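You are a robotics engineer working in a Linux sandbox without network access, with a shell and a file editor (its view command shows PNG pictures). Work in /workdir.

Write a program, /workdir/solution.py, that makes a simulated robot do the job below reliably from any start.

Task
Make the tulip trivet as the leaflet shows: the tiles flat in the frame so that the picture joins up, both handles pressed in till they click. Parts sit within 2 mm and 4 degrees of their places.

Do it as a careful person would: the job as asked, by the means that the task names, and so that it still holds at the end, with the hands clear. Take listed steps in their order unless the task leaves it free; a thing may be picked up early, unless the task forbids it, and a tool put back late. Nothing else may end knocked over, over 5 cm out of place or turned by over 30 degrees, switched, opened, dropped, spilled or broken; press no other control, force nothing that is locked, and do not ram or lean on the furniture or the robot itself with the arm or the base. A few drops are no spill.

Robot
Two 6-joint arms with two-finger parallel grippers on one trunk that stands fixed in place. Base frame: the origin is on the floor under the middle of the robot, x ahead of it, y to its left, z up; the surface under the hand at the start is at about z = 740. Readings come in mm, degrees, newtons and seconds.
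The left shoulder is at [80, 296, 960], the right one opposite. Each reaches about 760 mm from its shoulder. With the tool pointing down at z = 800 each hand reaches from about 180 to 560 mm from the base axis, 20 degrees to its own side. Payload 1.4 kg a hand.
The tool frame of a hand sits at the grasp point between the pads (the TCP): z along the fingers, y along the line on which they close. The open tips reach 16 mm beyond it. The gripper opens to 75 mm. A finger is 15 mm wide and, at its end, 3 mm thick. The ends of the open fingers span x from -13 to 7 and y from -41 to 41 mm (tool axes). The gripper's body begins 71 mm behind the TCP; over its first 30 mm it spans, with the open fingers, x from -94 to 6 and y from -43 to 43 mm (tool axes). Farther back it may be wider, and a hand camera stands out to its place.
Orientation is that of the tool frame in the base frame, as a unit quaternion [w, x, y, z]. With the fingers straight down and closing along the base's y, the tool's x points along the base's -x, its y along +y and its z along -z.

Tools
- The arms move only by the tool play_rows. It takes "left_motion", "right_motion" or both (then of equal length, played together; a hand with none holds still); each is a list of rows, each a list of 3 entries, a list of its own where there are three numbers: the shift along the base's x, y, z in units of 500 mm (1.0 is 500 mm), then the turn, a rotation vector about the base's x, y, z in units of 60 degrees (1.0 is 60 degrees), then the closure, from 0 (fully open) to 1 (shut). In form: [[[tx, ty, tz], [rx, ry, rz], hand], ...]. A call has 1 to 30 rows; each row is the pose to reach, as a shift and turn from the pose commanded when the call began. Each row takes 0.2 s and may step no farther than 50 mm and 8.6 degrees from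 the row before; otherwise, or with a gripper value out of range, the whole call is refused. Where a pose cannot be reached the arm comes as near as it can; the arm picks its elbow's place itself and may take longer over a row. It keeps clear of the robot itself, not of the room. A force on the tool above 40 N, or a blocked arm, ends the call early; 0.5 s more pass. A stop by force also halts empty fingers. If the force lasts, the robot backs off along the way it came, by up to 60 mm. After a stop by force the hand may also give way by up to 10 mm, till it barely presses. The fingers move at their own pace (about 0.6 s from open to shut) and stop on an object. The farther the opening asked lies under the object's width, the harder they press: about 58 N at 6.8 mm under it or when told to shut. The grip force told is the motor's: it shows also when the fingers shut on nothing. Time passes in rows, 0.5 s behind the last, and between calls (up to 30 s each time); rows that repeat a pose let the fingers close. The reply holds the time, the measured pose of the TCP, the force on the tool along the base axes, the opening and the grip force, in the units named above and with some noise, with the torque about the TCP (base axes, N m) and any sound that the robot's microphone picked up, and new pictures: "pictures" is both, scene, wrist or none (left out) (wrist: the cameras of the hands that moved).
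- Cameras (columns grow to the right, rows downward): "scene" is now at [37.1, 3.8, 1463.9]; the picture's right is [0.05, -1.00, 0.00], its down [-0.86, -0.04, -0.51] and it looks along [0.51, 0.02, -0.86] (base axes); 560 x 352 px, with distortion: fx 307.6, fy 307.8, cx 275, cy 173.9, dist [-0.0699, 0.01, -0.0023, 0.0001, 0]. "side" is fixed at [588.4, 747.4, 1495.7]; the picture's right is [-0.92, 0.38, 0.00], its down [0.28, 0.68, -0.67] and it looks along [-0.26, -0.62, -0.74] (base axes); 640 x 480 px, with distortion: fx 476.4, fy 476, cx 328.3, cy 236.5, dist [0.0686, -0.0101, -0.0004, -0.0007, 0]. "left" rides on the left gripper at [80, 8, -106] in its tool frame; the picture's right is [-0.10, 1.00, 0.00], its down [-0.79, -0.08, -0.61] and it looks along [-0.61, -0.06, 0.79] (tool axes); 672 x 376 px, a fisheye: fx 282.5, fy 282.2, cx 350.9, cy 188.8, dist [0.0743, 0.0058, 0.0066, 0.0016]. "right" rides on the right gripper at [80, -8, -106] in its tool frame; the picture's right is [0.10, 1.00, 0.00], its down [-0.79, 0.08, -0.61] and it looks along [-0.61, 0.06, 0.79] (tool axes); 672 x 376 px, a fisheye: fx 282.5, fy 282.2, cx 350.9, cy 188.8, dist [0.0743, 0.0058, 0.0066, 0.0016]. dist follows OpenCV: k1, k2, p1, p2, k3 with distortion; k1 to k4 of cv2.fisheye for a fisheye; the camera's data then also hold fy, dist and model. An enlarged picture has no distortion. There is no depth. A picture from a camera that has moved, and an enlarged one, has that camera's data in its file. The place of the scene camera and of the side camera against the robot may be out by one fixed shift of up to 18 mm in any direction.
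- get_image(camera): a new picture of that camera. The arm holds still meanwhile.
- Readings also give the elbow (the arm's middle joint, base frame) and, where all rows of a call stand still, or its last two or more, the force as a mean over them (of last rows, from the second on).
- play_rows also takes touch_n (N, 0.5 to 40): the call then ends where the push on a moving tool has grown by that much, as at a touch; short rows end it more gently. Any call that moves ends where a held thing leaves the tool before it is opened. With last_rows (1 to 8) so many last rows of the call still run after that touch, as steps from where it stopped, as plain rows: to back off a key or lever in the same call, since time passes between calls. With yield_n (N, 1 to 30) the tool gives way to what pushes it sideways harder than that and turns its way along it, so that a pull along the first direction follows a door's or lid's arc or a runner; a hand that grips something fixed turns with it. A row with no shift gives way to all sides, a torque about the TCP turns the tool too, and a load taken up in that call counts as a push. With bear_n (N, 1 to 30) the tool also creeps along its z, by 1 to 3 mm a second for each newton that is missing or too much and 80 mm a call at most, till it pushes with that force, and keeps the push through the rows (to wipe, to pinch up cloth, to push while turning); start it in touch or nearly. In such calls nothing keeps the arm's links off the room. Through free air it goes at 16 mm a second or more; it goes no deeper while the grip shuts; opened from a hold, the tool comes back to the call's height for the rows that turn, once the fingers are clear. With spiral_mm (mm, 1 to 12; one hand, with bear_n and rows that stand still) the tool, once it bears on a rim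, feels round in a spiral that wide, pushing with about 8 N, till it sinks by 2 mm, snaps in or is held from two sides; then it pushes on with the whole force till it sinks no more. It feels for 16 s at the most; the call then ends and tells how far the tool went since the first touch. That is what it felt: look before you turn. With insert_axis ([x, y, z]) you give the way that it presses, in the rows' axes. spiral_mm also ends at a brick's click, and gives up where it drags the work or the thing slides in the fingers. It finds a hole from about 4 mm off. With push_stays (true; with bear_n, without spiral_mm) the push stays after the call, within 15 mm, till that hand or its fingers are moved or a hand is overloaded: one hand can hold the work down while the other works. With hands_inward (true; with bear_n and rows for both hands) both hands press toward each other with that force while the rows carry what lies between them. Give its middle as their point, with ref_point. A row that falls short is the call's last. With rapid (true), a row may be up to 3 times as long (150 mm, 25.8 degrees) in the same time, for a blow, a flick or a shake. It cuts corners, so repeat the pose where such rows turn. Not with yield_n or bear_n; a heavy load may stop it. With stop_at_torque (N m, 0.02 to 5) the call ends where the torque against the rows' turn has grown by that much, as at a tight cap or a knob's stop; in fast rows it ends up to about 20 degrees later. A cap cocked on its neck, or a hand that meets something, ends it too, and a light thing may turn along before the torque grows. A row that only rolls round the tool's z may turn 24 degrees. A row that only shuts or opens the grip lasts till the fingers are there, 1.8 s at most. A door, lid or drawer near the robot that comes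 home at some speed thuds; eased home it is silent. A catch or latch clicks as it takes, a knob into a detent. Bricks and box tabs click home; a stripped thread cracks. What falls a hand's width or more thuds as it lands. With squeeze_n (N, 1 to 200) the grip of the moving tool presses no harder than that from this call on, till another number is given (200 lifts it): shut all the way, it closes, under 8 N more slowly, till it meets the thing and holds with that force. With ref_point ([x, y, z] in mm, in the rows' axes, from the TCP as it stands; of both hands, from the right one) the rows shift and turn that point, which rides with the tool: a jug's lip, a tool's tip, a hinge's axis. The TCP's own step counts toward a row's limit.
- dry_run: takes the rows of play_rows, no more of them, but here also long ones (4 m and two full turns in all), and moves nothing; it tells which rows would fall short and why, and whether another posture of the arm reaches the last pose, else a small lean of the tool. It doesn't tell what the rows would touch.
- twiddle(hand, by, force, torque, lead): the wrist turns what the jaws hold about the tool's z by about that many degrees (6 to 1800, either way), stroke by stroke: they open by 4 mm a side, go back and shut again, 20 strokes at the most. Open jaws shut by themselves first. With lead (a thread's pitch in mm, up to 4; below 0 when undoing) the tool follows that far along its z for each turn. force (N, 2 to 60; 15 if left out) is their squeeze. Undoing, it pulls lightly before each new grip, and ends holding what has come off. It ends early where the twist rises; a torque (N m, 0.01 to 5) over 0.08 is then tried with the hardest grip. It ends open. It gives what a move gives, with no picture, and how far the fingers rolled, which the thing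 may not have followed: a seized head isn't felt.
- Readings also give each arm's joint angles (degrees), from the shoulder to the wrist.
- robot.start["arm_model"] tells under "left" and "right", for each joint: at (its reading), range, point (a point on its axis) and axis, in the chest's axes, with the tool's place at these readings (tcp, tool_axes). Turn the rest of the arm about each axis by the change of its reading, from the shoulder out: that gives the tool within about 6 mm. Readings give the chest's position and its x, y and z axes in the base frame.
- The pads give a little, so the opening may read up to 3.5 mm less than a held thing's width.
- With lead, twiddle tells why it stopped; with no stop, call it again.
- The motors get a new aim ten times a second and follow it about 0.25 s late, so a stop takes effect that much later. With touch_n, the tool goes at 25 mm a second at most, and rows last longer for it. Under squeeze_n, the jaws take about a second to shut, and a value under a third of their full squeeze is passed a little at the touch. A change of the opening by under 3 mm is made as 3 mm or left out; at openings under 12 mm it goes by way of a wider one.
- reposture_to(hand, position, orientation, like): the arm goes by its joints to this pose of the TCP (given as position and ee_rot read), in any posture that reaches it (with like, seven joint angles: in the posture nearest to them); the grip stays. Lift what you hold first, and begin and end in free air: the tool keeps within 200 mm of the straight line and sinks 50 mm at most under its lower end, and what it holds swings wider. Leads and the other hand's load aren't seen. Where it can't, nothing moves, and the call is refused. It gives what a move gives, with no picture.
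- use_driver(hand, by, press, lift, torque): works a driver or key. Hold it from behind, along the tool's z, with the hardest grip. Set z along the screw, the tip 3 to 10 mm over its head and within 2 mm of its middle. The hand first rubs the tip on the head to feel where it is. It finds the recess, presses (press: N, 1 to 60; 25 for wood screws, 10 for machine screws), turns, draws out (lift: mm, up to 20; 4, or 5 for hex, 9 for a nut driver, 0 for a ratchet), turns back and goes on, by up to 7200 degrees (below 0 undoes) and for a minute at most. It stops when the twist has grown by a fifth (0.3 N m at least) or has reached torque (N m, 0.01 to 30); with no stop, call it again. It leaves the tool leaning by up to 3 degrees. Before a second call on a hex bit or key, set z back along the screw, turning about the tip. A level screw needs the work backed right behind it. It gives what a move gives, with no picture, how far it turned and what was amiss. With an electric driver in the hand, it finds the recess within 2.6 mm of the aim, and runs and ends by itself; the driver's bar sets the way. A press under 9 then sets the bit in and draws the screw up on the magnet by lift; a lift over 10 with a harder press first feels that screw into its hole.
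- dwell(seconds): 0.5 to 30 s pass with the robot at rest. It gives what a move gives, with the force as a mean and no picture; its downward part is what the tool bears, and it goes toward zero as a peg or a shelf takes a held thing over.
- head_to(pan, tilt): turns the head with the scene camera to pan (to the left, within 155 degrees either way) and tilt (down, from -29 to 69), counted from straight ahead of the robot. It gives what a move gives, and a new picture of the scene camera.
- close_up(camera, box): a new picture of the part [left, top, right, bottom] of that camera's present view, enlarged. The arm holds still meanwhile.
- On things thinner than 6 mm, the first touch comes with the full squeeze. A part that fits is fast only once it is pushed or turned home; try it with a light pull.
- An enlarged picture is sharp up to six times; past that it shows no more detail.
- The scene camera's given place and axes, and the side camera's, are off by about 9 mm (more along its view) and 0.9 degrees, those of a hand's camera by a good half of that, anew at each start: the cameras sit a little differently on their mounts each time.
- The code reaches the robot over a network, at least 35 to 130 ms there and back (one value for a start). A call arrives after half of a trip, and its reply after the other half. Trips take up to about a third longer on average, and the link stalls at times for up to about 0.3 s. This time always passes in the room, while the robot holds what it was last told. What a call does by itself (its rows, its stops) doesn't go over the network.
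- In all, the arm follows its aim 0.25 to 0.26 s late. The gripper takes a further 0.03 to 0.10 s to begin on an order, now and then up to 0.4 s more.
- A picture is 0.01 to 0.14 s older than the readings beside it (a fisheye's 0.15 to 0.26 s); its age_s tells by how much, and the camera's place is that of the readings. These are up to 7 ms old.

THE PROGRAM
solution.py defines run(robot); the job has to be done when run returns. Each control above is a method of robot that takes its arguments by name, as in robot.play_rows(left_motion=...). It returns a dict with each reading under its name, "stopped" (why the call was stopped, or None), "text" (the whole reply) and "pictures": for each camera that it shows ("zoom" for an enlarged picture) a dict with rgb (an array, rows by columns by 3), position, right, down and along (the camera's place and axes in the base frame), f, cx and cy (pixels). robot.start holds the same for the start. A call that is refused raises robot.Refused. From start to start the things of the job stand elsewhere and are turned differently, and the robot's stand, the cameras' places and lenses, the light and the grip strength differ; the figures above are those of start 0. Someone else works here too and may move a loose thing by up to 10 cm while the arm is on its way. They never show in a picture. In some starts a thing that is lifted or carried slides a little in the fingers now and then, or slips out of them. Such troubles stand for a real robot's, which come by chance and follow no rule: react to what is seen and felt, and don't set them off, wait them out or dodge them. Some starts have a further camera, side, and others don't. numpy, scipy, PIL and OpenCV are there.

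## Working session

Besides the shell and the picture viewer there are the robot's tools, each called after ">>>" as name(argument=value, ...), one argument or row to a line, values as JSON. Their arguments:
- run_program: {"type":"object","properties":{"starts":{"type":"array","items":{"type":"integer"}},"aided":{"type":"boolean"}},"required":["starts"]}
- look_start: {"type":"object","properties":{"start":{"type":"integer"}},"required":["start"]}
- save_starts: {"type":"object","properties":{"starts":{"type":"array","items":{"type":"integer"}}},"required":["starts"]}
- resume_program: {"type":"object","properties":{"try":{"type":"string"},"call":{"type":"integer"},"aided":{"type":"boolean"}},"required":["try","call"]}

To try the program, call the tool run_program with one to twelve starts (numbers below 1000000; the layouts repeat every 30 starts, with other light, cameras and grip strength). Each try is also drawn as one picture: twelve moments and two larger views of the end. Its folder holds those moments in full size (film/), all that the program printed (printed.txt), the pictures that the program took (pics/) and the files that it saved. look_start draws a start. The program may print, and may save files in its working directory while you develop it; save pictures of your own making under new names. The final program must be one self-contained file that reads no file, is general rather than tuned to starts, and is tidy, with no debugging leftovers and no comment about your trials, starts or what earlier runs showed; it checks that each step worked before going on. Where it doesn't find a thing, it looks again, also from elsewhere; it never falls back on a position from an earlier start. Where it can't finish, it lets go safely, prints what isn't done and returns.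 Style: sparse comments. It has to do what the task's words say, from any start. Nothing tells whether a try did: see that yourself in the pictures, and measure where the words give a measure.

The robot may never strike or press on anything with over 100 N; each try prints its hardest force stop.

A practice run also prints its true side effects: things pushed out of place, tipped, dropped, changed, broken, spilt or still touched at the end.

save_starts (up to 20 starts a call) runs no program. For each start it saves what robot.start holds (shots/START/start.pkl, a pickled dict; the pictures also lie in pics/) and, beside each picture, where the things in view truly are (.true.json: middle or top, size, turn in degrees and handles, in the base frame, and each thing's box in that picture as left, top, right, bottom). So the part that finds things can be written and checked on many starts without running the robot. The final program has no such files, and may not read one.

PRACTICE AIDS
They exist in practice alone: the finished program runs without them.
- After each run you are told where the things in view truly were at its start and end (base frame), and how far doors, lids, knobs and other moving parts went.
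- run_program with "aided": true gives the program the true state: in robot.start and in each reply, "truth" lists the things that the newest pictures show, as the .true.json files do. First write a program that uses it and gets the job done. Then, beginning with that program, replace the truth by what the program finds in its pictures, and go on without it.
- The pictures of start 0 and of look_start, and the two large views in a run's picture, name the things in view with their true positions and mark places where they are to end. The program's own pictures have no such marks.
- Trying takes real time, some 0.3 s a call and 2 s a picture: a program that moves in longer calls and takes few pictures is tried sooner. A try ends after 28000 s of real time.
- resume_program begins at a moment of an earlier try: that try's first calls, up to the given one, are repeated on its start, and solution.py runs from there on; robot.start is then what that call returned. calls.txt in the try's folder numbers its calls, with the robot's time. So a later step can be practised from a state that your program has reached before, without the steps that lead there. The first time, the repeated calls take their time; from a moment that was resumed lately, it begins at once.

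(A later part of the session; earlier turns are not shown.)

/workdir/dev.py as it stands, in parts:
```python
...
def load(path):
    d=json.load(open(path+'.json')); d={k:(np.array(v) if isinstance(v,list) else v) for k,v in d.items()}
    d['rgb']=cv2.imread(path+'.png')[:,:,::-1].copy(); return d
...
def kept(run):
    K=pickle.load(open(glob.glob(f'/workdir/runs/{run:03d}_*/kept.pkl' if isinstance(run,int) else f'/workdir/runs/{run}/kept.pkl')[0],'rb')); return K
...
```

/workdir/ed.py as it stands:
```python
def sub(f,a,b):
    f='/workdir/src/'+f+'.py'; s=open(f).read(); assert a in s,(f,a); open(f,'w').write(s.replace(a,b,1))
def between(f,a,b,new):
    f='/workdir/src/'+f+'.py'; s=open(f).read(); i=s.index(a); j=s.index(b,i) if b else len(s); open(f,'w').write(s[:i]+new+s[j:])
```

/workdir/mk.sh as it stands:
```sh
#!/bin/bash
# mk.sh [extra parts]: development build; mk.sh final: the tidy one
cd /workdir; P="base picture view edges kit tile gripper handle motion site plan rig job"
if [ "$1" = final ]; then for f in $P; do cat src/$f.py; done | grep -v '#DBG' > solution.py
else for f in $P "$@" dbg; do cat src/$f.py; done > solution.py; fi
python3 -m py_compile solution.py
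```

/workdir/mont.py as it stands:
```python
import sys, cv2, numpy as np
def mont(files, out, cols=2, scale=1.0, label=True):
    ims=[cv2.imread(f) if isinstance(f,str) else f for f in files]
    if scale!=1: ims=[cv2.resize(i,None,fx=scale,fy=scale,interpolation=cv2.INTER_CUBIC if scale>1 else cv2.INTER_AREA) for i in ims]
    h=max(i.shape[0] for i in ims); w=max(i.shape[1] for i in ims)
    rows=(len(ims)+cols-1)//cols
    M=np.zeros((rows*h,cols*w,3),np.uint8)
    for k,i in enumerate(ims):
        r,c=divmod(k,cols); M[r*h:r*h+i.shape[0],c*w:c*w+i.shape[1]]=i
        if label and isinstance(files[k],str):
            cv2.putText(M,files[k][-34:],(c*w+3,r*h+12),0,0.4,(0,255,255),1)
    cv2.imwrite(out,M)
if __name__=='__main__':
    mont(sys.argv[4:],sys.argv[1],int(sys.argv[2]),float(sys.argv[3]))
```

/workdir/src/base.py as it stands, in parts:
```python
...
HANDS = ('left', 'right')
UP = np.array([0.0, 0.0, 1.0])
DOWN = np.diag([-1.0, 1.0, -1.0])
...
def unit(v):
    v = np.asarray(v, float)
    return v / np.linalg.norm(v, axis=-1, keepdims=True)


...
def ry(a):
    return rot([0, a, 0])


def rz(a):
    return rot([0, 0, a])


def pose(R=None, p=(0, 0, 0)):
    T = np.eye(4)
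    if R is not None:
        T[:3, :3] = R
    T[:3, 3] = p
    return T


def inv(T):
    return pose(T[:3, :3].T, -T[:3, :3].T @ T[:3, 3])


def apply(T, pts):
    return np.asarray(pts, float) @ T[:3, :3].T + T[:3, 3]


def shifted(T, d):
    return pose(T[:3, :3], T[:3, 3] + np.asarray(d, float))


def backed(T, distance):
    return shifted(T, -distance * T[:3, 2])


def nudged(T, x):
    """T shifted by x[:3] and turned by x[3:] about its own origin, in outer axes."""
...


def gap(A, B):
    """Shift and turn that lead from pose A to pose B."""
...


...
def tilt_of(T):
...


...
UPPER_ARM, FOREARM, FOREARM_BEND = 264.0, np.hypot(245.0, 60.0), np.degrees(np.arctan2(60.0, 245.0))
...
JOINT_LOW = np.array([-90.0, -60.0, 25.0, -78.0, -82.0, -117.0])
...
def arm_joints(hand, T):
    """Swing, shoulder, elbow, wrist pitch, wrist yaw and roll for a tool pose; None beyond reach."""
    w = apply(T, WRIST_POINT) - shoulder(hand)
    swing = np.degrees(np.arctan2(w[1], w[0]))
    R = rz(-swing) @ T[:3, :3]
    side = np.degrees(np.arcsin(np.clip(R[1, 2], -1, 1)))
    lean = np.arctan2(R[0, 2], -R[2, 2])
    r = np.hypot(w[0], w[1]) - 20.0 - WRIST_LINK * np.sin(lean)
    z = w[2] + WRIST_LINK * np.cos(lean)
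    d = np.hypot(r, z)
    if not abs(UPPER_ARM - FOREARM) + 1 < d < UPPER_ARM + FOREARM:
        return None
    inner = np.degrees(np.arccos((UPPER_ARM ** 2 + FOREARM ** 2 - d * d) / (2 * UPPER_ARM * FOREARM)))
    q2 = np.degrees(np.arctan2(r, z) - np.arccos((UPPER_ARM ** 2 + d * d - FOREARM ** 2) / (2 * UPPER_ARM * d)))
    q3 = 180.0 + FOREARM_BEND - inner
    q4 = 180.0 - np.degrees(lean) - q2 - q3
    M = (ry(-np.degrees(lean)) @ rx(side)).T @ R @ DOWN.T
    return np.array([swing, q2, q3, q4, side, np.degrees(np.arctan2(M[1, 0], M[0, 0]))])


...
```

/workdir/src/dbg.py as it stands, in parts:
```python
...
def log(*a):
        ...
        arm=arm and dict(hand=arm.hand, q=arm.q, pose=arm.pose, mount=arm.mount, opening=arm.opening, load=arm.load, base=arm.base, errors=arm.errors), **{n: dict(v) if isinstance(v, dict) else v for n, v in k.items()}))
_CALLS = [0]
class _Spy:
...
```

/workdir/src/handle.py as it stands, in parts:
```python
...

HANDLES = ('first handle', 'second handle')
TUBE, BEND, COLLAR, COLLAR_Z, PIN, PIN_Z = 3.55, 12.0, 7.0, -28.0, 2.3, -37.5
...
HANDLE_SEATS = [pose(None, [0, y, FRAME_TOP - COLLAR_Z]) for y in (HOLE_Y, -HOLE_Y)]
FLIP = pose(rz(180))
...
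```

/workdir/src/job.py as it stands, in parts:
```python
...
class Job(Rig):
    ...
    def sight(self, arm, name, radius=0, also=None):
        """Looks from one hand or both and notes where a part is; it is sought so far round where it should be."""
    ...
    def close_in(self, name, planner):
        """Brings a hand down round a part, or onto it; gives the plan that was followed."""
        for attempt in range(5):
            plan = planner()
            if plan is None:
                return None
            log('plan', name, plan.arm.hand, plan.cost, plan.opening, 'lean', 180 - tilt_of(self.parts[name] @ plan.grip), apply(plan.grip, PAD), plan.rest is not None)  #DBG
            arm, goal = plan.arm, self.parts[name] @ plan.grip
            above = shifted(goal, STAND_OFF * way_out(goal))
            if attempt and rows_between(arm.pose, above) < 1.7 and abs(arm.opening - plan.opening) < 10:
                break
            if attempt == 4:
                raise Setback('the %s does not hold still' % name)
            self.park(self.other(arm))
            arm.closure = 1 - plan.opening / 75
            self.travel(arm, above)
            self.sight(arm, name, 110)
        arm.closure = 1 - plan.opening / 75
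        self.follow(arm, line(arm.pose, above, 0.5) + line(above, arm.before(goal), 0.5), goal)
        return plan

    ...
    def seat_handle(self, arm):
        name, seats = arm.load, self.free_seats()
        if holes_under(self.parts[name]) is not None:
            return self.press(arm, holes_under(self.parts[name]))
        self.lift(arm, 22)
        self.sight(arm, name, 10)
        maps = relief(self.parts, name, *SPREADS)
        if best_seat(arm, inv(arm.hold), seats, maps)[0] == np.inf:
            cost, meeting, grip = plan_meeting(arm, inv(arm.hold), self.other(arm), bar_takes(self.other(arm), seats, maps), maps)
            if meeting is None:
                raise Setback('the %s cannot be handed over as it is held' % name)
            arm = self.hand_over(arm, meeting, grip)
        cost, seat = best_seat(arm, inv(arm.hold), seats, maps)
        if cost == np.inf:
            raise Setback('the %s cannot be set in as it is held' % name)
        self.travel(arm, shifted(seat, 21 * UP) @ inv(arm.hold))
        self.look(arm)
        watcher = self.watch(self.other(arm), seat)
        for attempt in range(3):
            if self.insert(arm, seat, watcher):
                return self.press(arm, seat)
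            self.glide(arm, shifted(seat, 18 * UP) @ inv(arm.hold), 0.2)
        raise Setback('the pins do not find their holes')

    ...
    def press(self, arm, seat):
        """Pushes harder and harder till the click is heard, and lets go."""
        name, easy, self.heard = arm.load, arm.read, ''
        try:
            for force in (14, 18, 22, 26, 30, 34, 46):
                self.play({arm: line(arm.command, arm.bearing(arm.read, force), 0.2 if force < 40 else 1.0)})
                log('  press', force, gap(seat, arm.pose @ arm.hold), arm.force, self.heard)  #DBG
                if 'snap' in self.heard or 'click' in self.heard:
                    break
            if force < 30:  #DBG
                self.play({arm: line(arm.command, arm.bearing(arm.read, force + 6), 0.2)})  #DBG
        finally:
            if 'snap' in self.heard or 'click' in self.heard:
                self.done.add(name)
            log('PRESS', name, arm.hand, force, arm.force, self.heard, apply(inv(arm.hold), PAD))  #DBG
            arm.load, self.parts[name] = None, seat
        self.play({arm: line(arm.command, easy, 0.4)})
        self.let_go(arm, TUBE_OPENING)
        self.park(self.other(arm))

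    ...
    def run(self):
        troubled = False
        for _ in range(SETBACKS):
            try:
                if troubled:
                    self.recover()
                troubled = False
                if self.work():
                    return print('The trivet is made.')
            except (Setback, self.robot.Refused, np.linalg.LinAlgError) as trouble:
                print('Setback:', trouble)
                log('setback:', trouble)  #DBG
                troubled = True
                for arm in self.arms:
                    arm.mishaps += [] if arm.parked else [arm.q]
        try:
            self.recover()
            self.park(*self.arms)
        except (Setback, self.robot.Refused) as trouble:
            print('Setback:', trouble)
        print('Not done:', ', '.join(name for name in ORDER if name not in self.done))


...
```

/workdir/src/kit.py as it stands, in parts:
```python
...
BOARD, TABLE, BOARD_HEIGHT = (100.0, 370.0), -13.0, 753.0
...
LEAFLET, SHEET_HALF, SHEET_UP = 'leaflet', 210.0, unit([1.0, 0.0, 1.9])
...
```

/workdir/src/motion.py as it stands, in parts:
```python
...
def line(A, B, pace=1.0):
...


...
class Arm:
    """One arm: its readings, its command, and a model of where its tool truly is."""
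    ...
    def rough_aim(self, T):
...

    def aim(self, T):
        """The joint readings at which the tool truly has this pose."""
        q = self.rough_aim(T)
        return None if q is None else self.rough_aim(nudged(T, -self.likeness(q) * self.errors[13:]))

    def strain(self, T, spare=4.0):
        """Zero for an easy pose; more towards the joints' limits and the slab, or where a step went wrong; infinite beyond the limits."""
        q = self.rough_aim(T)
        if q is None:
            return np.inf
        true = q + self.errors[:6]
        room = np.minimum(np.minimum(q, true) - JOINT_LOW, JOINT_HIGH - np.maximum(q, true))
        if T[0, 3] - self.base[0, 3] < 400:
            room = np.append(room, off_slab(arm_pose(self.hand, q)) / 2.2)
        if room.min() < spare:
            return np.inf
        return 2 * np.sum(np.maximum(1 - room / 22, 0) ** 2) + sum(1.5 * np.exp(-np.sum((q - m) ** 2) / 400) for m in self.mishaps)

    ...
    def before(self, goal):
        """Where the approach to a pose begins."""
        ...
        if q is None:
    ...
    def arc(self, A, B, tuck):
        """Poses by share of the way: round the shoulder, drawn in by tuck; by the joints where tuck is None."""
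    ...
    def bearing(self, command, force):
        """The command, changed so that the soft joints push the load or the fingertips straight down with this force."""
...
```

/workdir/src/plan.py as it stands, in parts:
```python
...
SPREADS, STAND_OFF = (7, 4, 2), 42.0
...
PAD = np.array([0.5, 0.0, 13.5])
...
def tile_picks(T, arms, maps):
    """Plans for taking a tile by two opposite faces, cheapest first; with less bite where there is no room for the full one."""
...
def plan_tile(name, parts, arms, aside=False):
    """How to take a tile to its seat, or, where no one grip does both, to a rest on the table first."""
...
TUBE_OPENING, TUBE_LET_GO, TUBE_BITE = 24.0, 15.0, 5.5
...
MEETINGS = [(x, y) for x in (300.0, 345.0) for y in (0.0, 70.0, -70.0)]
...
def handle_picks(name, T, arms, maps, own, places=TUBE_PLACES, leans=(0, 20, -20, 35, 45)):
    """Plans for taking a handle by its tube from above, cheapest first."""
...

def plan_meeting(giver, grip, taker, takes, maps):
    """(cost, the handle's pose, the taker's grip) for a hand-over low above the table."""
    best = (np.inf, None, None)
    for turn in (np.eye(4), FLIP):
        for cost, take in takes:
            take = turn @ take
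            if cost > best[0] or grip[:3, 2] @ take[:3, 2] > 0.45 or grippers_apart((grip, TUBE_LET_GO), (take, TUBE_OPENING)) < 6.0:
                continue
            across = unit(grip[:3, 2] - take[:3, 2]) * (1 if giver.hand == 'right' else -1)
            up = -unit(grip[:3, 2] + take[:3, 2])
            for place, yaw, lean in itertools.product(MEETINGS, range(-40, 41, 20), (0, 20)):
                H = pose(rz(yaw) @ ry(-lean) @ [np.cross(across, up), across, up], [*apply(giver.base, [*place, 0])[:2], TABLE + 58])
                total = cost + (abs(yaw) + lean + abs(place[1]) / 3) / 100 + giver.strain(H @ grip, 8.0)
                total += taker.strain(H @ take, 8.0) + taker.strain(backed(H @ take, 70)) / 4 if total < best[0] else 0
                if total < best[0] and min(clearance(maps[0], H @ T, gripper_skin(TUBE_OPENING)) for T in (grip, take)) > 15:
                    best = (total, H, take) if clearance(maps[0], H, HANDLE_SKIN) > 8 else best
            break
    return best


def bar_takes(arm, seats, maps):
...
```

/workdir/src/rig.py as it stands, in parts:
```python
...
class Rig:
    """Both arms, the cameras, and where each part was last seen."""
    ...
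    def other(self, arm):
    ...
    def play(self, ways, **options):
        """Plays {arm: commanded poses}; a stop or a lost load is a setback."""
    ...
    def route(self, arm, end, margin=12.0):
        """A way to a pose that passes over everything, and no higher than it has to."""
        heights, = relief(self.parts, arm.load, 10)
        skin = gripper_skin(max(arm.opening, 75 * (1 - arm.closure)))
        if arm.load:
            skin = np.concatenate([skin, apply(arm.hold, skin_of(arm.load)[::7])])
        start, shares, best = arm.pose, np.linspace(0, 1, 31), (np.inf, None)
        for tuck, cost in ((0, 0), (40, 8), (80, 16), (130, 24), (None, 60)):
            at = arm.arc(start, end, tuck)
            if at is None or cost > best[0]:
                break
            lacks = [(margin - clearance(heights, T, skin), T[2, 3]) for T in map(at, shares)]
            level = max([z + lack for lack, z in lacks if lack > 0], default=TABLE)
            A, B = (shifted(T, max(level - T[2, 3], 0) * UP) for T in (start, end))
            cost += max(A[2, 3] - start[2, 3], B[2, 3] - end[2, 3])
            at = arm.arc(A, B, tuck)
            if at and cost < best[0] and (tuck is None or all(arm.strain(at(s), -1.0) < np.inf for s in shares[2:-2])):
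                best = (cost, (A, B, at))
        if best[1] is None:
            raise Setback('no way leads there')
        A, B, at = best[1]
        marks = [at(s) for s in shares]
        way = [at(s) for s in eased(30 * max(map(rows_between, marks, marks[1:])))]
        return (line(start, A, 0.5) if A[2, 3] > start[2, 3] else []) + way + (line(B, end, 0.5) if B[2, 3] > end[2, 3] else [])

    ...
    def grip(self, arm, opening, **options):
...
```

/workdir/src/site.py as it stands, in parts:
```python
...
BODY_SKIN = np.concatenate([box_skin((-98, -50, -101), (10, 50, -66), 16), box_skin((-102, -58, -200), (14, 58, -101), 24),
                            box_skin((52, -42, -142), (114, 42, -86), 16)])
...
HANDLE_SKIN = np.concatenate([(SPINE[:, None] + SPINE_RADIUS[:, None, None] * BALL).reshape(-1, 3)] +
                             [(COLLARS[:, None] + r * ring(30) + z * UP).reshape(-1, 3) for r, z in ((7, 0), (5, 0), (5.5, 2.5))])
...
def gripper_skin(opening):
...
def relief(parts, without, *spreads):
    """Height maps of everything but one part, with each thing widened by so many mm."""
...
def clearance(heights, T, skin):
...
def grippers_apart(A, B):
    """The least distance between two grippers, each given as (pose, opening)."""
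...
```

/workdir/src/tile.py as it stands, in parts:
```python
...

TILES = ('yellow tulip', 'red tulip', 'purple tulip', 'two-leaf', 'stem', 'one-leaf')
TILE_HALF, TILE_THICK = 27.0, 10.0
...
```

View /workdir/v/a.png

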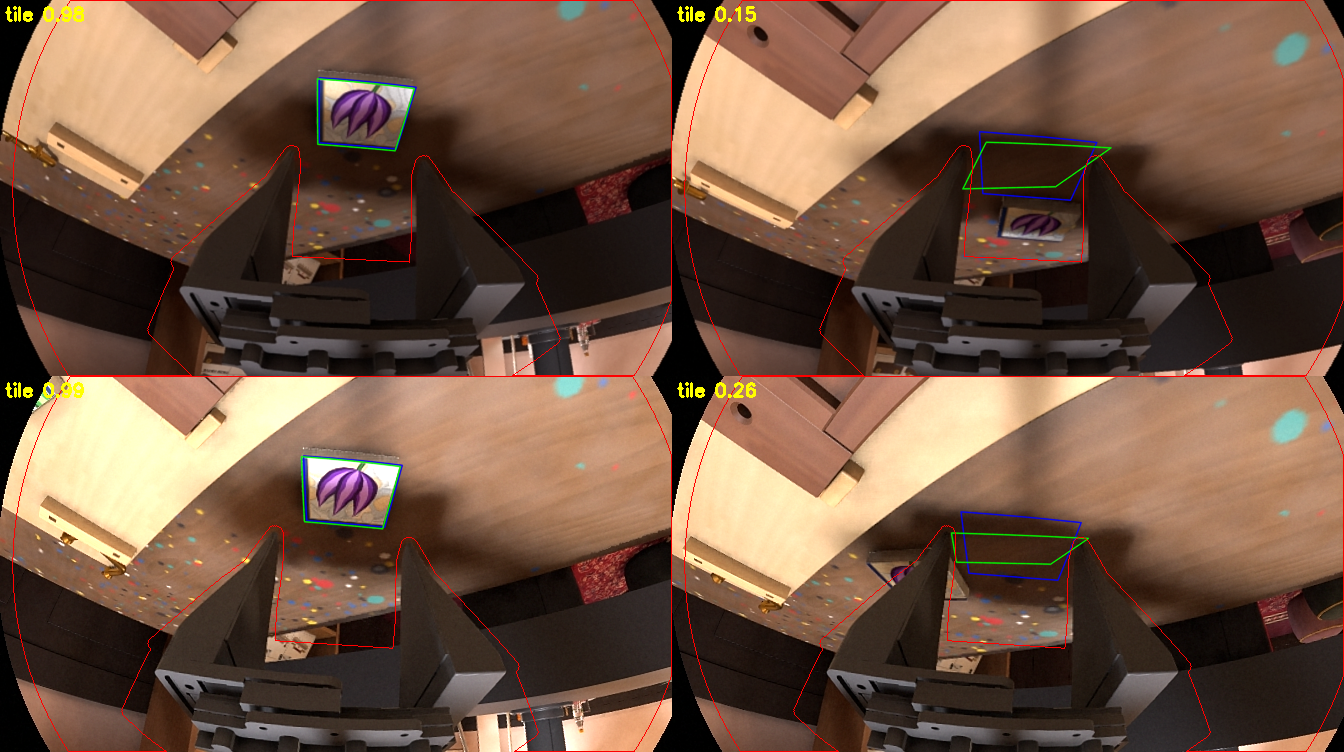

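```bash
cd /workdir && cat >> dev.py <<'E'
def arms_at(K,i):
    out=[]
    for hand in HANDS:
        k=next(k for k in K[i::-1] if k.get('arm') and k['arm']['hand']==hand and k['tag']=='kit')['arm']
        a=Arm.__new__(Arm); a.hand=hand; a.base=k['base']; a.errors=k['errors']; a.q=k['q']; a.seen_at=k['q']; a.mount=k['mount']; a.opening=k['opening']; a.load=None; a.hold=None; a.mishaps=[]; a.parked=False; a.closure=0.0; a.bias=np.zeros(6)
        out.append(a)
    return out
def parked(a):
    side=1 if a.hand=='left' else -1
    a.q=arm_joints(a.hand, pose(rz(40 * side) @ DOWN, [215, 490 * side, 1000])); a.parked=True
def parts_at(K,i): return dict(next(k for k in K[i::-1] if k['tag']=='kit')['parts'])
E
python3 - <<'E'
exec(open('dev.py').read())
K=kept('023_start5')
for i in (89,91,93):
    arms=arms_at(K,i); parked(arms[0]); parts=parts_at(K,i); name='first handle'; parts[name]=K[i]['M']
    T=parts[name]; maps=relief(parts,name,*SPREADS); seats=HANDLE_SEATS
    takes={a:bar_takes(a,seats,maps) for a in arms}
    picks=handle_picks(name,T,arms,maps,relief({name:T},None,2)[0])
    print(i,T[:3,3],tilt_of(T))
    for p in picks[:8]:
        tk=arms[1-arms.index(p.arm)]
        m=plan_meeting(p.arm,p.grip,tk,takes[tk],maps)
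        print('  %.2f'%p.cost,p.arm.hand,apply(p.grip,PAD),p.grip[:3,2],p.grip[:3,0],'meet %.2f'%m[0],[round(max(grippers_apart((p.grip,TUBE_LET_GO),(t@take,TUBE_OPENING)) for _,take in takes[tk]),1) for t in (np.eye(4),FLIP)])
K=kept('023_start3')
arms=arms_at(K,90); [parked(a) for a in arms]; parts=parts_at(K,90)
p=plan_tile('one-leaf',parts,arms); print(p.arm.hand,p.cost)
arm=arms[1]
picks=[p for p in tile_picks(parts['one-leaf'],arms,relief(parts,'one-leaf',*SPREADS)) if p.arm is arm]
p=picks[0]; goal=parts['one-leaf']@p.grip; above=shifted(goal,42*UP); print(p.cost,arm.aim(goal),arm.aim(above),arm.aim(arm.before(above)))
heights,=relief(parts,None,10); skin=gripper_skin(67)
for tuck in (0,40,80,130,None):
    at=arm.arc(arm.pose,arm.before(above),tuck)
    print(tuck,[ (round(12-clearance(heights,T,skin)),round(T[2,3]),round(min(arm.strain(T,-1),9),1)) for T in map(at,np.linspace(0,1,11))])
E
```

```text
89 [  18.31 -272.02    3.87] 96.2352071597234
  1.01 right [ 0.15 -3.05  0.33] [ 0.   -0.99  0.11] [-1. -0.  0.] meet inf [np.float64(1.4), np.float64(1.3)]
  1.01 right [-3.85 -3.07  0.33] [ 0.   -0.99  0.11] [-1. -0.  0.] meet inf [np.float64(1.3), np.float64(1.3)]
  1.22 right [ 2.9  -1.02  0.11] [ 0.35 -0.93  0.1 ] [-0.94 -0.34  0.04] meet inf [np.float64(1.3), np.float64(1.2)]
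  1.22 right [-1.1  -1.04  0.11] [ 0.35 -0.93  0.1 ] [-0.94 -0.34  0.04] meet inf [np.float64(1.5), np.float64(1.3)]
  1.32 right [17.15 -2.98  0.33] [ 0.   -0.99  0.11] [-1. -0.  0.] meet inf [np.float64(15.1), np.float64(16.6)]
  1.46 right [ 32.01  -3.28 -17.51] [ 0.   -0.99  0.11] [ 0.   -0.11 -0.99] meet 1.01 [np.float64(22.7), np.float64(23.3)]
  1.52 right [19.9  -0.95  0.1 ] [ 0.35 -0.93  0.1 ] [-0.94 -0.34  0.04] meet inf [np.float64(10.7), np.float64(12.0)]
  1.83 right [-31.99  -3.28 -17.51] [ 0.   -0.99  0.11] [ 0.   -0.11 -0.99] meet 0.52 [np.float64(23.6), np.float64(23.0)]
91 [  18.39 -272.15    4.59] 96.69348882913695
  1.01 right [ 0.15 -3.09  0.36] [ 0.   -0.99  0.12] [-1. -0.  0.] meet inf [np.float64(1.4), np.float64(1.4)]
  1.01 right [-3.85 -3.09  0.36] [ 0.   -0.99  0.12] [-1. -0.  0.] meet inf [np.float64(1.3), np.float64(1.4)]
  1.22 right [ 2.9  -1.06  0.12] [ 0.35 -0.93  0.11] [-0.94 -0.34  0.04] meet inf [np.float64(1.3), np.float64(1.3)]
  1.22 right [-1.1  -1.06  0.12] [ 0.35 -0.93  0.11] [-0.94 -0.34  0.04] meet inf [np.float64(1.5), np.float64(1.4)]
  1.32 right [17.15 -2.33  0.27] [ 0.   -0.99  0.12] [-1. -0.  0.] meet inf [np.float64(15.1), np.float64(16.5)]
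  1.49 right [-31.99  -3.3  -17.49] [ 0.   -0.99  0.12] [ 0.   -0.12 -0.99] meet 1.91 [np.float64(23.6), np.float64(23.1)]
  1.52 right [19.9  -1.06  0.12] [ 0.35 -0.93  0.11] [-0.94 -0.34  0.04] meet inf [np.float64(10.8), np.float64(12.0)]
  1.80 right [ 32.01  -3.3  -17.49] [ 0.   -0.99  0.12] [ 0.   -0.12 -0.99] meet 1.03 [np.float64(22.9), np.float64(23.5)]
93 [  18.02 -271.94    3.88] 96.3228796529828
  1.01 right [ 0.15 -3.06  0.34] [ 0.01 -0.99  0.11] [-1.   -0.01  0.  ] meet inf [np.float64(1.4), np.float64(1.3)]
  1.01 right [-3.85 -3.09  0.34] [ 0.01 -0.99  0.11] [-1.   -0.01  0.  ] meet inf [np.float64(1.3), np.float64(1.3)]
  1.22 right [ 2.91 -1.04  0.11] [ 0.35 -0.93  0.1 ] [-0.94 -0.34  0.04] meet inf [np.float64(1.3), np.float64(1.2)]
  1.22 right [-1.09 -1.06  0.12] [ 0.35 -0.93  0.1 ] [-0.94 -0.34  0.04] meet inf [np.float64(1.4), np.float64(1.3)]
  1.32 right [17.15 -2.98  0.33] [ 0.01 -0.99  0.11] [-1.   -0.01  0.  ] meet inf [np.float64(15.1), np.float64(16.5)]
  1.46 right [ 32.02  -3.29 -17.51] [ 0.01 -0.99  0.11] [ 0.   -0.11 -0.99] meet 1.02 [np.float64(22.7), np.float64(23.3)]
  1.52 right [19.9  -0.95  0.11] [ 0.35 -0.93  0.1 ] [-0.94 -0.34  0.04] meet inf [np.float64(10.7), np.float64(12.0)]
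  1.83 right [-31.98  -3.29 -17.51] [ 0.01 -0.99  0.11] [ 0.   -0.11 -0.99] meet 0.52 [np.float64(23.7), np.float64(23.1)]
left 4.033659532175925
3.2446963697250504 [ 43.68  70.59  41.12  40.52 -18.26 -43.66] [ 43.68  68.81  35.07  48.34 -18.26 -43.67] [ 42.88  68.11  34.57  49.55 -16.76 -44.47]
0 [(-231, 247, np.float64(1.7)), (-214, 229, np.float64(0.9)), (-196, 211, np.float64(0.3)), (-164, 194, np.float64(0.0)), (-135, 176, np.float64(0.0)), (-129, 158, np.float64(0.0)), (-97, 140, np.float64(0.0)), (-74, 123, np.float64(0.0)), (-55, 105, np.float64(0.0)), (-38, 87, np.float64(0.0)), (-30, 69, np.float64(0.6))]
40 [(-231, 247, np.float64(1.7)), (-214, 229, np.float64(0.8)), (-196, 211, np.float64(0.2)), (-166, 194, np.float64(0.0)), (-135, 176, np.float64(0.0)), (-129, 158, np.float64(0.0)), (-97, 140, np.float64(0.0)), (-74, 123, np.float64(0.0)), (-55, 105, np.float64(0.0)), (-38, 87, np.float64(0.0)), (-30, 69, np.float64(0.6))]
80 [(-231, 247, np.float64(1.7)), (-214, 229, np.float64(0.8)), (-196, 211, np.float64(0.2)), (-178, 194, np.float64(0.0)), (-147, 176, np.float64(0.0)), (-129, 158, np.float64(0.0)), (-97, 140, np.float64(0.0)), (-74, 123, np.float64(0.0)), (-55, 105, np.float64(0.0)), (-38, 87, np.float64(0.0)), (-30, 69, np.float64(0.6))]
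130 [(-231, 247, np.float64(1.7)), (-214, 229, np.float64(0.8)), (-196, 211, np.float64(0.2)), (-178, 194, np.float64(0.0)), (-160, 176, np.float64(0.0)), (-139, 158, np.float64(0.0)), (-98, 140, np.float64(0.0)), (-79, 123, np.float64(0.0)), (-55, 105, np.float64(0.0)), (-38, 87, np.float64(0.0)), (-30, 69, np.float64(0.6))]
None [(-231, 247, np.float64(1.7)), (-223, 240, np.float64(1.3)), (-211, 230, np.float64(0.9)), (-172, 217, np.float64(0.5)), (-166, 202, np.float64(0.3)), (-150, 184, np.float64(0.1)), (-116, 164, np.float64(0.0)), (-102, 142, np.float64(0.0)), (-80, 119, np.float64(0.0)), (-52, 94, np.float64(0.2)), (-30, 69, np.float64(0.6))]
```

```bash
cd /workdir && python3 - <<'E'
exec(open('dev.py').read())
K=kept('023_start1')
for i in (103,105):
    arms=arms_at(K,i); parked(arms[1]); parts=parts_at(K,i); name='first handle'; parts[name]=K[i]['M']
    maps=relief(parts,name,*SPREADS); seats=HANDLE_SEATS
    takes=bar_takes(arms[1],seats,maps); grip=inv(K[i]['M'])@arms[0].pose
    print(i,apply(grip,PAD),grip[:3,2],grip[:3,0],plan_meeting(arms[0],grip,arms[1],takes,maps)[0])
    for cost,take in takes[:10]:
        print('  %.2f'%cost,apply(take,PAD),take[:3,2],[ (round(grippers_apart((grip,TUBE_LET_GO),(t@take,TUBE_OPENING)),1)) for t in (np.eye(4),FLIP)], '%.2f'%plan_meeting(arms[0],grip,arms[1],[(cost,take)],maps)[0])
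K=kept('023_start3')
arms=arms_at(K,90); arms[0].mishaps=[arms[0].q]; [parked(a) for a in arms]; parts=parts_at(K,90); parts['one-leaf']=shifted(parts['one-leaf'],[47,201,9]-parts['one-leaf'][:3,3])
p=plan_tile('one-leaf',parts,arms); print(p.arm.hand,p.cost)
arm=p.arm
goal=parts['one-leaf']@p.grip; above=shifted(goal,42*UP); print(p.cost,arm.aim(goal),arm.aim(above),arm.aim(arm.before(above)))
heights,=relief(parts,None,10); skin=gripper_skin(67)
for tuck in (0,None):
    at=arm.arc(arm.pose,arm.before(above),tuck)
    print(tuck,[ (round(12-clearance(heights,T,skin)),round(T[2,3]),round(float(min(arm.strain(T,-1),9)),1)) for T in map(at,np.linspace(0,1,11))])
E
```

```text
103 [ 32.15  -3.   -18.03] [ 0.01 -0.99  0.1 ] [-0.   -0.1  -0.99] 0.9040815540623289
  0.25 [ 0.09  0.   -3.04] [ 0.26  0.   -0.97] [np.float64(8.8), np.float64(9.2)] 0.90
  0.98 [ 6.09  0.   -3.04] [ 0.26  0.   -0.97] [np.float64(4.2), np.float64(14.6)] inf
  0.98 [-5.91  0.   -3.04] [ 0.26  0.   -0.97] [np.float64(13.3), np.float64(4.3)] 1.64
  1.00 [ 1.98  0.   -1.75] [ 0.5   0.   -0.87] [np.float64(10.6), np.float64(7.7)] inf
  1.16 [-1.86  0.   -4.6 ] [ 0.  0. -1.] [np.float64(5.6), np.float64(9.9)] inf
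  1.65 [-7.86  0.   -4.6 ] [ 0.  0. -1.] [np.float64(9.0), np.float64(3.9)] 3.03
  1.73 [ 7.98  0.   -1.75] [ 0.5   0.   -0.87] [np.float64(5.0), np.float64(11.9)] inf
  1.73 [-4.02  0.   -1.75] [ 0.5   0.   -0.87] [np.float64(15.9), np.float64(4.3)] inf
  2.19 [ 4.14  0.   -4.6 ] [ 0.  0. -1.] [np.float64(1.9), np.float64(15.7)] inf
  2.29 [10.09  0.   -3.04] [ 0.26  0.   -0.97] [np.float64(1.4), np.float64(17.5)] inf
105 [ 31.56  -2.52 -16.99] [ 0.02 -0.99  0.12] [ 0.01 -0.12 -0.99] 0.9280800372257436
  0.25 [ 0.09  0.   -3.04] [ 0.26  0.   -0.97] [np.float64(8.5), np.float64(8.7)] 0.93
  0.98 [ 6.09  0.   -3.04] [ 0.26  0.   -0.97] [np.float64(3.3), np.float64(13.8)] inf
  0.98 [-5.91  0.   -3.04] [ 0.26  0.   -0.97] [np.float64(12.6), np.float64(3.3)] 1.66
  1.00 [ 1.98  0.   -1.75] [ 0.5   0.   -0.87] [np.float64(9.7), np.float64(7.3)] inf
  1.16 [-1.86  0.   -4.6 ] [ 0.  0. -1.] [np.float64(5.4), np.float64(9.0)] inf
  1.65 [-7.86  0.   -4.6 ] [ 0.  0. -1.] [np.float64(8.5), np.float64(3.1)] 3.09
  1.73 [ 7.98  0.   -1.75] [ 0.5   0.   -0.87] [np.float64(4.2), np.float64(11.6)] inf
  1.73 [-4.02  0.   -1.75] [ 0.5   0.   -0.87] [np.float64(15.2), np.float64(3.2)] inf
  2.19 [ 4.14  0.   -4.6 ] [ 0.  0. -1.] [np.float64(1.1), np.float64(15.0)] inf
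  2.29 [10.09  0.   -3.04] [ 0.26  0.   -0.97] [np.float64(1.9), np.float64(17.0)] inf
left 4.073186360412694
4.073186360412694 [-26.17  66.63  47.95  60.32 -10.   -61.47] [-26.17  64.53  42.45  67.93 -10.   -61.47] [-26.97  63.83  41.95  69.12  -8.5  -62.27]
0 [(-230, 245, 1.2), (-212, 228, 0.6), (-194, 210, 0.3), (-177, 192, 0.1), (-159, 175, 0.0), (-141, 157, 0.0), (-124, 140, 0.0), (-89, 122, 0.0), (-72, 105, 0.0), (-58, 87, 0.0), (-31, 69, 0.2)]
None [(-230, 245, 1.2), (-224, 239, 1.0), (-215, 230, 0.9), (-202, 218, 0.7), (-188, 204, 0.6), (-170, 186, 0.5), (-151, 167, 0.4), (-118, 145, 0.3), (-93, 122, 0.3), (-67, 96, 0.2), (-31, 69, 0.2)]
```

```bash
cd /workdir && python3 - <<'E'
exec(open('dev.py').read())
K=kept('023_start1')
i=105
arms=arms_at(K,i); parked(arms[1]); parts=parts_at(K,i); name='first handle'; parts[name]=K[i]['M']
maps=relief(parts,name,*SPREADS); seats=HANDLE_SEATS
takes=bar_takes(arms[1],seats,maps); grip=inv(K[i]['M'])@arms[0].pose
giver,taker=arms
for cost,take0 in takes[:5:2]:
  for turn in (np.eye(4),FLIP):
    take=turn@take0
    across = unit(grip[:3, 2] - take[:3, 2]) * (1 if giver.hand == 'right' else -1); up = -unit(grip[:3, 2] + take[:3, 2]); R=[]
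    for place, yaw, lean in itertools.product(MEETINGS, range(-40, 41, 20), (0, 20)):
        H = pose(rz(yaw) @ ry(-lean) @ [np.cross(across, up), across, up], [*apply(giver.base, [*place, 0])[:2], TABLE + 58])
        R.append([giver.strain(H @ grip, 8.0),taker.strain(H @ take, 8.0),taker.strain(backed(H @ take, 70)),*[clearance(maps[0], H @ T, gripper_skin(TUBE_OPENING)) for T in (grip, take)],clearance(maps[0], H, HANDLE_SKIN)])
    R=np.array(R); ok=np.isfinite(R[:,:3]).all(1); print('%.2f'%cost,np.isfinite(R[:,:3]).sum(0),ok.sum(),R[ok,3:].max(0) if ok.any() else '', R[ok,3:5].min(1).max() if ok.any() else '')
K=kept('023_start3')
arms=arms_at(K,90); [parked(a) for a in arms]; parts=parts_at(K,90)
arm=arms[1]
rig=Rig.__new__(Rig); rig.parts=parts; rig.arms=arms
for dx in (0,2,-2):
  parts['one-leaf']=shifted(parts['one-leaf'],[47+dx,201,9]-parts['one-leaf'][:3,3])
  picks=[p for p in tile_picks(parts['one-leaf'],arms,relief(parts,'one-leaf',*SPREADS)) if p.arm is arm]
  for p in picks[:4]:
    goal=parts['one-leaf']@p.grip; above=shifted(goal,42*UP)
    try: r=len(rig.route(arm,arm.before(above)))
    except Setback as e: r=e
    print('%.2f'%p.cost,180-tilt_of(goal),arm.aim(goal),arm.aim(above),r)
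E
```

```text
0.25 [28 37 33] 8 [15.1  40.8  26.67] 15.09621877311558
0.25 [23  3  0] 0  
0.98 [28 36 31] 7 [15.1  44.68 26.67] 15.09621877311558
0.98 [23  3  0] 0  
1.16 [27 38 33] 10 [23.59 41.5  31.9 ] 23.590515628321057
1.16 [27  3  0] 0  
3.14 30.138774004293396 [ 43.22  69.96  42.52  39.58 -18.09 -43.21] [ 43.22  67.98  36.86  47.23 -18.09 -43.21] 32
3.77 30.138774004293396 [ 43.81  67.75  46.93  37.61 -18.31 -43.8 ] [ 43.81  65.33  42.04  44.9  -18.31 -43.8 ] 32
4.34 30.138774004293396 [ 43.22  69.96  42.52  39.58 -18.09 -43.21] [ 43.22  67.98  36.86  47.23 -18.09 -43.21] 32
4.43 30.138774004293396 [ 42.64  72.58  37.29  41.99 -17.86 -42.65] [ 42.64  71.38  30.11  50.36 -17.86 -42.65] 32
3.23 30.138774004293396 [ 43.07  70.57  41.31  40.14 -18.03 -43.07] [ 43.07  68.73  35.36  47.91 -18.03 -43.07] 32
3.79 30.138774004293396 [ 43.66  68.27  45.89  38.07 -18.26 -43.65] [ 43.66  65.95  40.84  45.44 -18.26 -43.65] 32
4.43 30.138774004293396 [ 43.07  70.57  41.31  40.14 -18.03 -43.07] [ 43.07  68.73  35.36  47.91 -18.03 -43.07] 32
4.64 30.138774004293396 [ 42.5   73.32  35.78  42.69 -17.81 -42.5 ] [ 42.5   72.46  27.95  51.38 -17.81 -42.51] 32
3.08 30.138774004293396 [ 43.37  69.37  43.69  39.06 -18.14 -43.36] [ 43.37  67.26  38.26  46.59 -18.14 -43.36] 32
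3.76 30.138774004293396 [ 43.96  67.24  47.94  37.16 -18.37 -43.94] [ 43.96  64.74  43.2   44.4  -18.37 -43.94] 32
4.26 30.138774004293396 [ 42.79  71.87  38.7   41.33 -17.92 -42.79] [ 42.79  70.42  32.03  49.46 -17.92 -42.79] 32
4.28 30.138774004293396 [ 43.37  69.37  43.69  39.06 -18.14 -43.36] [ 43.37  67.26  38.26  46.59 -18.14 -43.36] 32
```

```bash
cd /workdir && python3 - <<'E'
exec(open('dev.py').read())
K=kept('023_start3')
arms=arms_at(K,90); [parked(a) for a in arms]; parts=parts_at(K,90)
arm=arms[1]; print(arm.errors, parts[LEAFLET][:3,3], arms[0].errors)
arm.errors=arm.errors.copy(); arm.errors[6:9]+=[-4,-4,-2]
rig=Rig.__new__(Rig); rig.parts=parts; rig.arms=arms
parts['one-leaf']=shifted(parts['one-leaf'],[47,201,9]-parts['one-leaf'][:3,3])
picks=[p for p in tile_picks(parts['one-leaf'],arms,relief(parts,'one-leaf',*SPREADS)) if p.arm is arm]
heights,=relief(parts,None,10); skin=gripper_skin(75)
for p in picks[:2]:
    goal=parts['one-leaf']@p.grip; above=shifted(goal,42*UP)
    try: r=len(rig.route(arm,arm.before(above)))
    except Setback as e: r=e
    print('%.2f'%p.cost,180-tilt_of(goal),arm.aim(goal),arm.aim(above),r)
    at=arm.arc(arm.pose,arm.before(above),0)
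    print([round(12-clearance(heights,T,skin)) for T in map(at,np.linspace(0,1,31))])
E
grep -n "reply" runs/023_start3/log.txt | cut -c1-250; sed -n '/^176 /,/^183 /p' runs/023_start3/log.txt | head -5 | cut -c1-150
```

```text
[ 0.37 -0.36  0.82  4.4  -2.49  3.36 18.74  1.42 -3.31  0.52  0.96  1.09 -0.31  0.73  1.   -2.43 -0.2   0.05  0.66] [178.  45. -13.] [-0.8  -0.16  0.16  0.65  1.01 -1.64  5.08 -1.93 -1.76 -0.25  0.15  0.77 -0.16  0.25  0.2  -0.09 -0.1   0.08  0.  ]
3.70 30.138774004293396 [ 43.23  72.51  36.94  42.61 -18.09 -43.23] [ 43.23  71.52  29.37  51.17 -18.09 -43.23] 32
[-229, -223, -218, -212, -206, -200, -194, -177, -157, -155, -157, -140, -134, -128, -134, -128, -122, -102, -96, -85, -79, -73, -67, -61, -54, -49, -43, -37, -35, -31, -31]
3.96 30.138774004293396 [ 43.82  69.89  42.18  40.21 -18.32 -43.81] [ 43.82  68.04  36.25  47.98 -18.32 -43.81] 32
[-229, -223, -218, -212, -206, -200, -194, -177, -157, -160, -157, -140, -134, -128, -134, -128, -122, -102, -96, -85, -79, -73, -67, -61, -54, -49, -43, -37, -36, -30, -31]
58: 47  26   reply play_rows stopped in row 20 (right hand): the held thing left the tool; the commanded pose is now the measured one
75: 64  32   reply play_rows stopped in row 21 (right hand): the held thing left the tool; the commanded pose is now the measured one
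217:176  91   reply play_rows stopped in row 7 (left hand): the held thing left the tool; the commanded pose is now the measured one
176  91   reply play_rows stopped in row 7 (left hand): the held thing left the tool; the commanded pose is now the measured one
176  91 setback: the one-leaf slipped out
183  91 survey {'one-le': ([47.0, 201.0, 9.0], 1), 'first ': ([-50.0, -340.0, 3.0], 91), 'second': ([-60.0, 389.0, -7.0], 125)}
```

View /workdir/runs/023_start3/film.png

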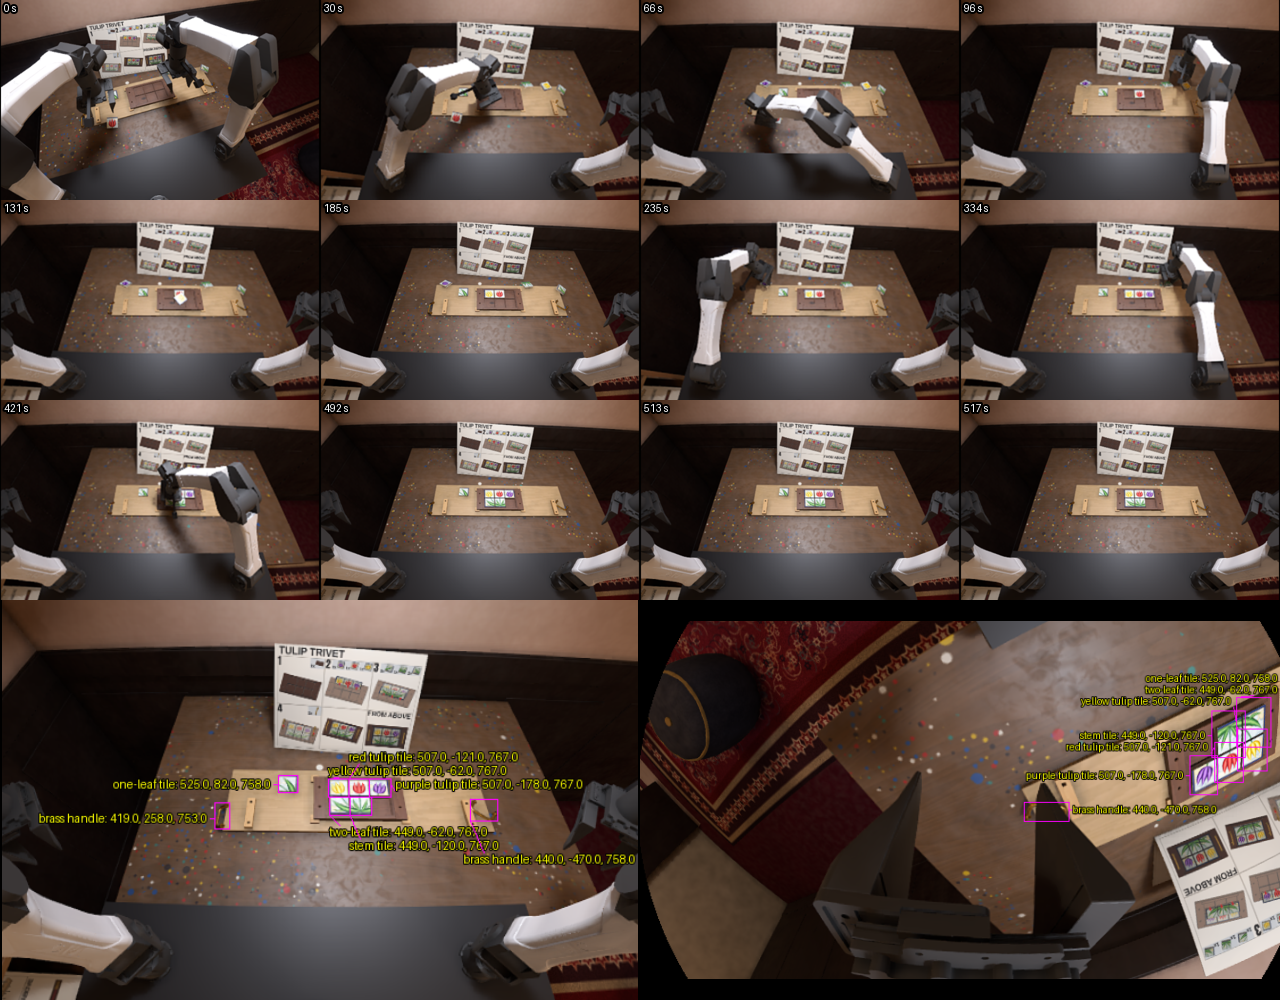

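```bash
cd /workdir && python3 - <<'E'
from ed import *
sub('base',"""    if not abs(UPPER_ARM - FOREARM) + 1 < d < UPPER_ARM + FOREARM:
        return None
""","""    if not abs(UPPER_ARM - FOREARM) + 1 < d < UPPER_ARM + FOREARM + 15:
        return None
    d = min(d, UPPER_ARM + FOREARM - 0.01)
""")
sub('motion',"""        q = self.rough_aim(T)
        if q is None:
            return np.inf
        true = q""","""        q = self.rough_aim(T)
        q = self.aim(T) if q is not None and JOINT_LOW[2] < q[2] < 45 else q
        if q is None:
            return np.inf
        true = q""")
sub('motion',"+ sum(1.5 * np.exp(-np.sum((q - m) ** 2) / 400) for m in self.mishaps)","+ 0.6 * sum(np.exp(-np.sum((q - m) ** 2) / 400) for m in self.mishaps) ** 2")
sub('rig',"""        if best[1] is None:
            raise""","""        if best[1] is None:
            arm.mishaps += [q for q in [arm.aim(end)] * 2 if q is not None]
            raise""")
# hand-over heights
sub('plan',"""            for place, yaw, lean in itertools.product(MEETINGS, range(-40, 41, 20), (0, 20)):
                H = pose(rz(yaw) @ ry(-lean) @ [np.cross(across, up), across, up], [*apply(giver.base, [*place, 0])[:2], TABLE + 58])
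                total""","""            for place, yaw, lean in itertools.product(MEETINGS, range(-40, 41, 20), (0, 20)):
                R = rz(yaw) @ ry(-lean) @ [np.cross(across, up), across, up]
                lowest = min((apply(T, BODY_SKIN) @ R[2]).min() for T in (grip, take))
                H = pose(R, [*apply(giver.base, [*place, 0])[:2], TABLE + max(58, 22 - lowest)])
                total""")
sub('plan',"total = cost + (abs(yaw) + lean + abs(place[1]) / 3) / 100 + giver","total = cost + (abs(yaw) + lean + abs(place[1]) / 3 + 3 * (H[2, 3] - TABLE - 58)) / 100 + giver")
sub('plan',"def plan_meeting(giver, grip, taker, takes, maps):","def plan_meeting(giver, grip, taker, takes, maps, room=7.0):")
sub('plan',"(take, TUBE_OPENING)) < 6.0:","(take, TUBE_OPENING)) < room:")
sub('job',"bar_takes(self.other(arm), seats, maps), maps)","bar_takes(self.other(arm), seats, maps), maps, 5.0)")
between('job',"        for attempt in range(5):\n            plan = planner()","            if plan is None:","""        plan, moved = None, True
        for attempt in range(5):
            plan = planner() if moved else plan
""")
sub('job',"""            self.sight(arm, name, 110)
        arm.closure""","""            shift, turn = gap(self.parts[name], self.sight(arm, name, 110))
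            moved = attempt == 0 or np.linalg.norm(shift) > 3 or np.linalg.norm(turn) > 4
        arm.closure""")
sub('job',"""            if force < 30:  #DBG
                self.play({arm: line(arm.command, arm.bearing(arm.read, force + 6), 0.2)})  #DBG
""","")
sub('job',"""                log('setback:', trouble)  #DBG
""","""                log('setback:', trouble)  #DBG
                dump(self)  #DBG
""")
s=open('src/dbg.py').read()
s=s.replace("_CALLS = [0]","def dump(job): pickle.dump(dict(arms=[vars(a) for a in job.arms], parts=job.parts, done=job.done), open('state%d.pkl' % _CALLS[0], 'wb'))\n_CALLS = [0]")
open('src/dbg.py','w').write(s)
E
sed -n '/^def plan_meeting/,/^def bar_takes/p' src/plan.py
cat >> dev.py <<'E'
def state(path):
    d=pickle.load(open('/workdir/runs/'+path+'.pkl','rb')); j=Job.__new__(Job); j.parts,j.done,j.arms=d['parts'],d['done'],[]
    for v in d['arms']: a=Arm.__new__(Arm); vars(a).update(v); j.arms.append(a)
    return j
E
./mk.sh && time python3 t_ph.py 2>&1 | tail -25 | cut -c1-170
```

```text
def plan_meeting(giver, grip, taker, takes, maps, room=7.0):
    """(cost, the handle's pose, the taker's grip) for a hand-over low above the table."""
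    best = (np.inf, None, None)
    for turn in (np.eye(4), FLIP):
        for cost, take in takes:
            take = turn @ take
            if cost > best[0] or grip[:3, 2] @ take[:3, 2] > 0.45 or grippers_apart((grip, TUBE_LET_GO), (take, TUBE_OPENING)) < room:
                continue
            across = unit(grip[:3, 2] - take[:3, 2]) * (1 if giver.hand == 'right' else -1)
            up = -unit(grip[:3, 2] + take[:3, 2])
            for place, yaw, lean in itertools.product(MEETINGS, range(-40, 41, 20), (0, 20)):
                R = rz(yaw) @ ry(-lean) @ [np.cross(across, up), across, up]
                lowest = min((apply(T, BODY_SKIN) @ R[2]).min() for T in (grip, take))
                H = pose(R, [*apply(giver.base, [*place, 0])[:2], TABLE + max(58, 22 - lowest)])
                total = cost + (abs(yaw) + lean + abs(place[1]) / 3 + 3 * (H[2, 3] - TABLE - 58)) / 100 + giver.strain(H @ grip, 8.0)
                total += taker.strain(H @ take, 8.0) + taker.strain(backed(H @ take, 70)) / 4 if total < best[0] else 0
                if total < best[0] and min(clearance(maps[0], H @ T, gripper_skin(TUBE_OPENING)) for T in (grip, take)) > 15:
                    best = (total, H, take) if clearance(maps[0], H, HANDLE_SKIN) > 8 else best
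            break
    return best


def bar_takes(arm, seats, maps):
0 1s [-31. 322.] t0: l1.4 o24 at[-1. -1.] | [ -11. -365.] t75: r5.2 o24 at[28. -3.] take 1.1 x-0
1 2s [-35. 360.] t95: l4.8 o24 at[-28.  -3.] take 0.6 x-1 | [  88. -374.] t90: r5.2 o24 at[-32. -18.] take 0.7 x1
2 2s [  13. -309.] t99: r5.5 o24 at[-32. -17.] take 1.1 x1 | [-76. 326.] t96: l5.4 o24 at[-28.  -3.] take 1.3 x5
3 2s [-72. 383.] t47: l7.2 o24 at[-28. -17.] take 2.2 x6 | [ -51. -339.] t92: r8.1 o24 at[4. 0.] rest l4.1 o24 at[27. -2.] take 0.1 x-1
4 2s [ -46. -248.] t96: r4.9 o24 at[ 32. -17.] take 0.5 x1 | [  4. 385.] t95: l4.6 o24 at[29. -4.] take 0.2 x-1
5 3s [  19. -274.] t95: r4.9 o24 at[ 32. -18.] take 0.5 x1 | [ 83. 339.] t89: l5.1 o24 at[29. -4.] take 1.0 x-7
6 3s [-64. 207.] t93: l4.7 o24 at[-32. -18.] take 0.4 x-1 | [  50. -389.] t103: r6.2 o24 at[-31. -17.] take 1.6 x-0
7 2s [-123. -290.] t99: r5.9 o24 at[-29.  -4.] take 0.6 x1 | [-97.  70.] t85: l4.6 o24 at[ 32. -18.] take 0.2 x-1
8 1s [   5. -307.] t93: r5.7 o24 at[ 32. -18.] take 0.5 x1 | [-66. 276.] t94: l4.9 o24 at[-32. -18.] take 0.5 x-1
9 3s [ -54. -331.] t91: r5.5 o24 at[-27.  -2.] take 1.6 x1 | [-32. 249.] t120: l11.5 o24 at[ 29. -16.] rest l5.0 o24 at[17.  0.] take 1.7 x-6
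real	0m22.729s
user	0m22.720s
sys	0m0.178s
```

```bash
cd /workdir && cat > src/e12.py <<'E'

_hover_of, _rng, _OFF = hover_of, None, {}
_seat_tile = Job.seat_tile
def _seat(self, arm):
    global hover_of, _rng
    _rng = _rng or np.random.default_rng(int(abs(self.robot.start['left_position'][1]) * 10))
    name = arm.load
    if name not in _OFF:
        a, r = _rng.uniform(0, 6.28), _rng.choice([1.5, 2.5, 3.5, 5.0])
        _OFF[name] = x = np.array([r * np.cos(a), r * np.sin(a), 1.5, 0, 0, _rng.choice([0, 0, 3, -3, 6])])
        log('Offset', name, x)
        hover_of = lambda n: nudged(_hover_of(n), x)
    try: _seat_tile(self, arm)
    finally: hover_of = _hover_of
Job.seat_tile = _seat
E
./mk.sh e12
```

```text
(no output)
```

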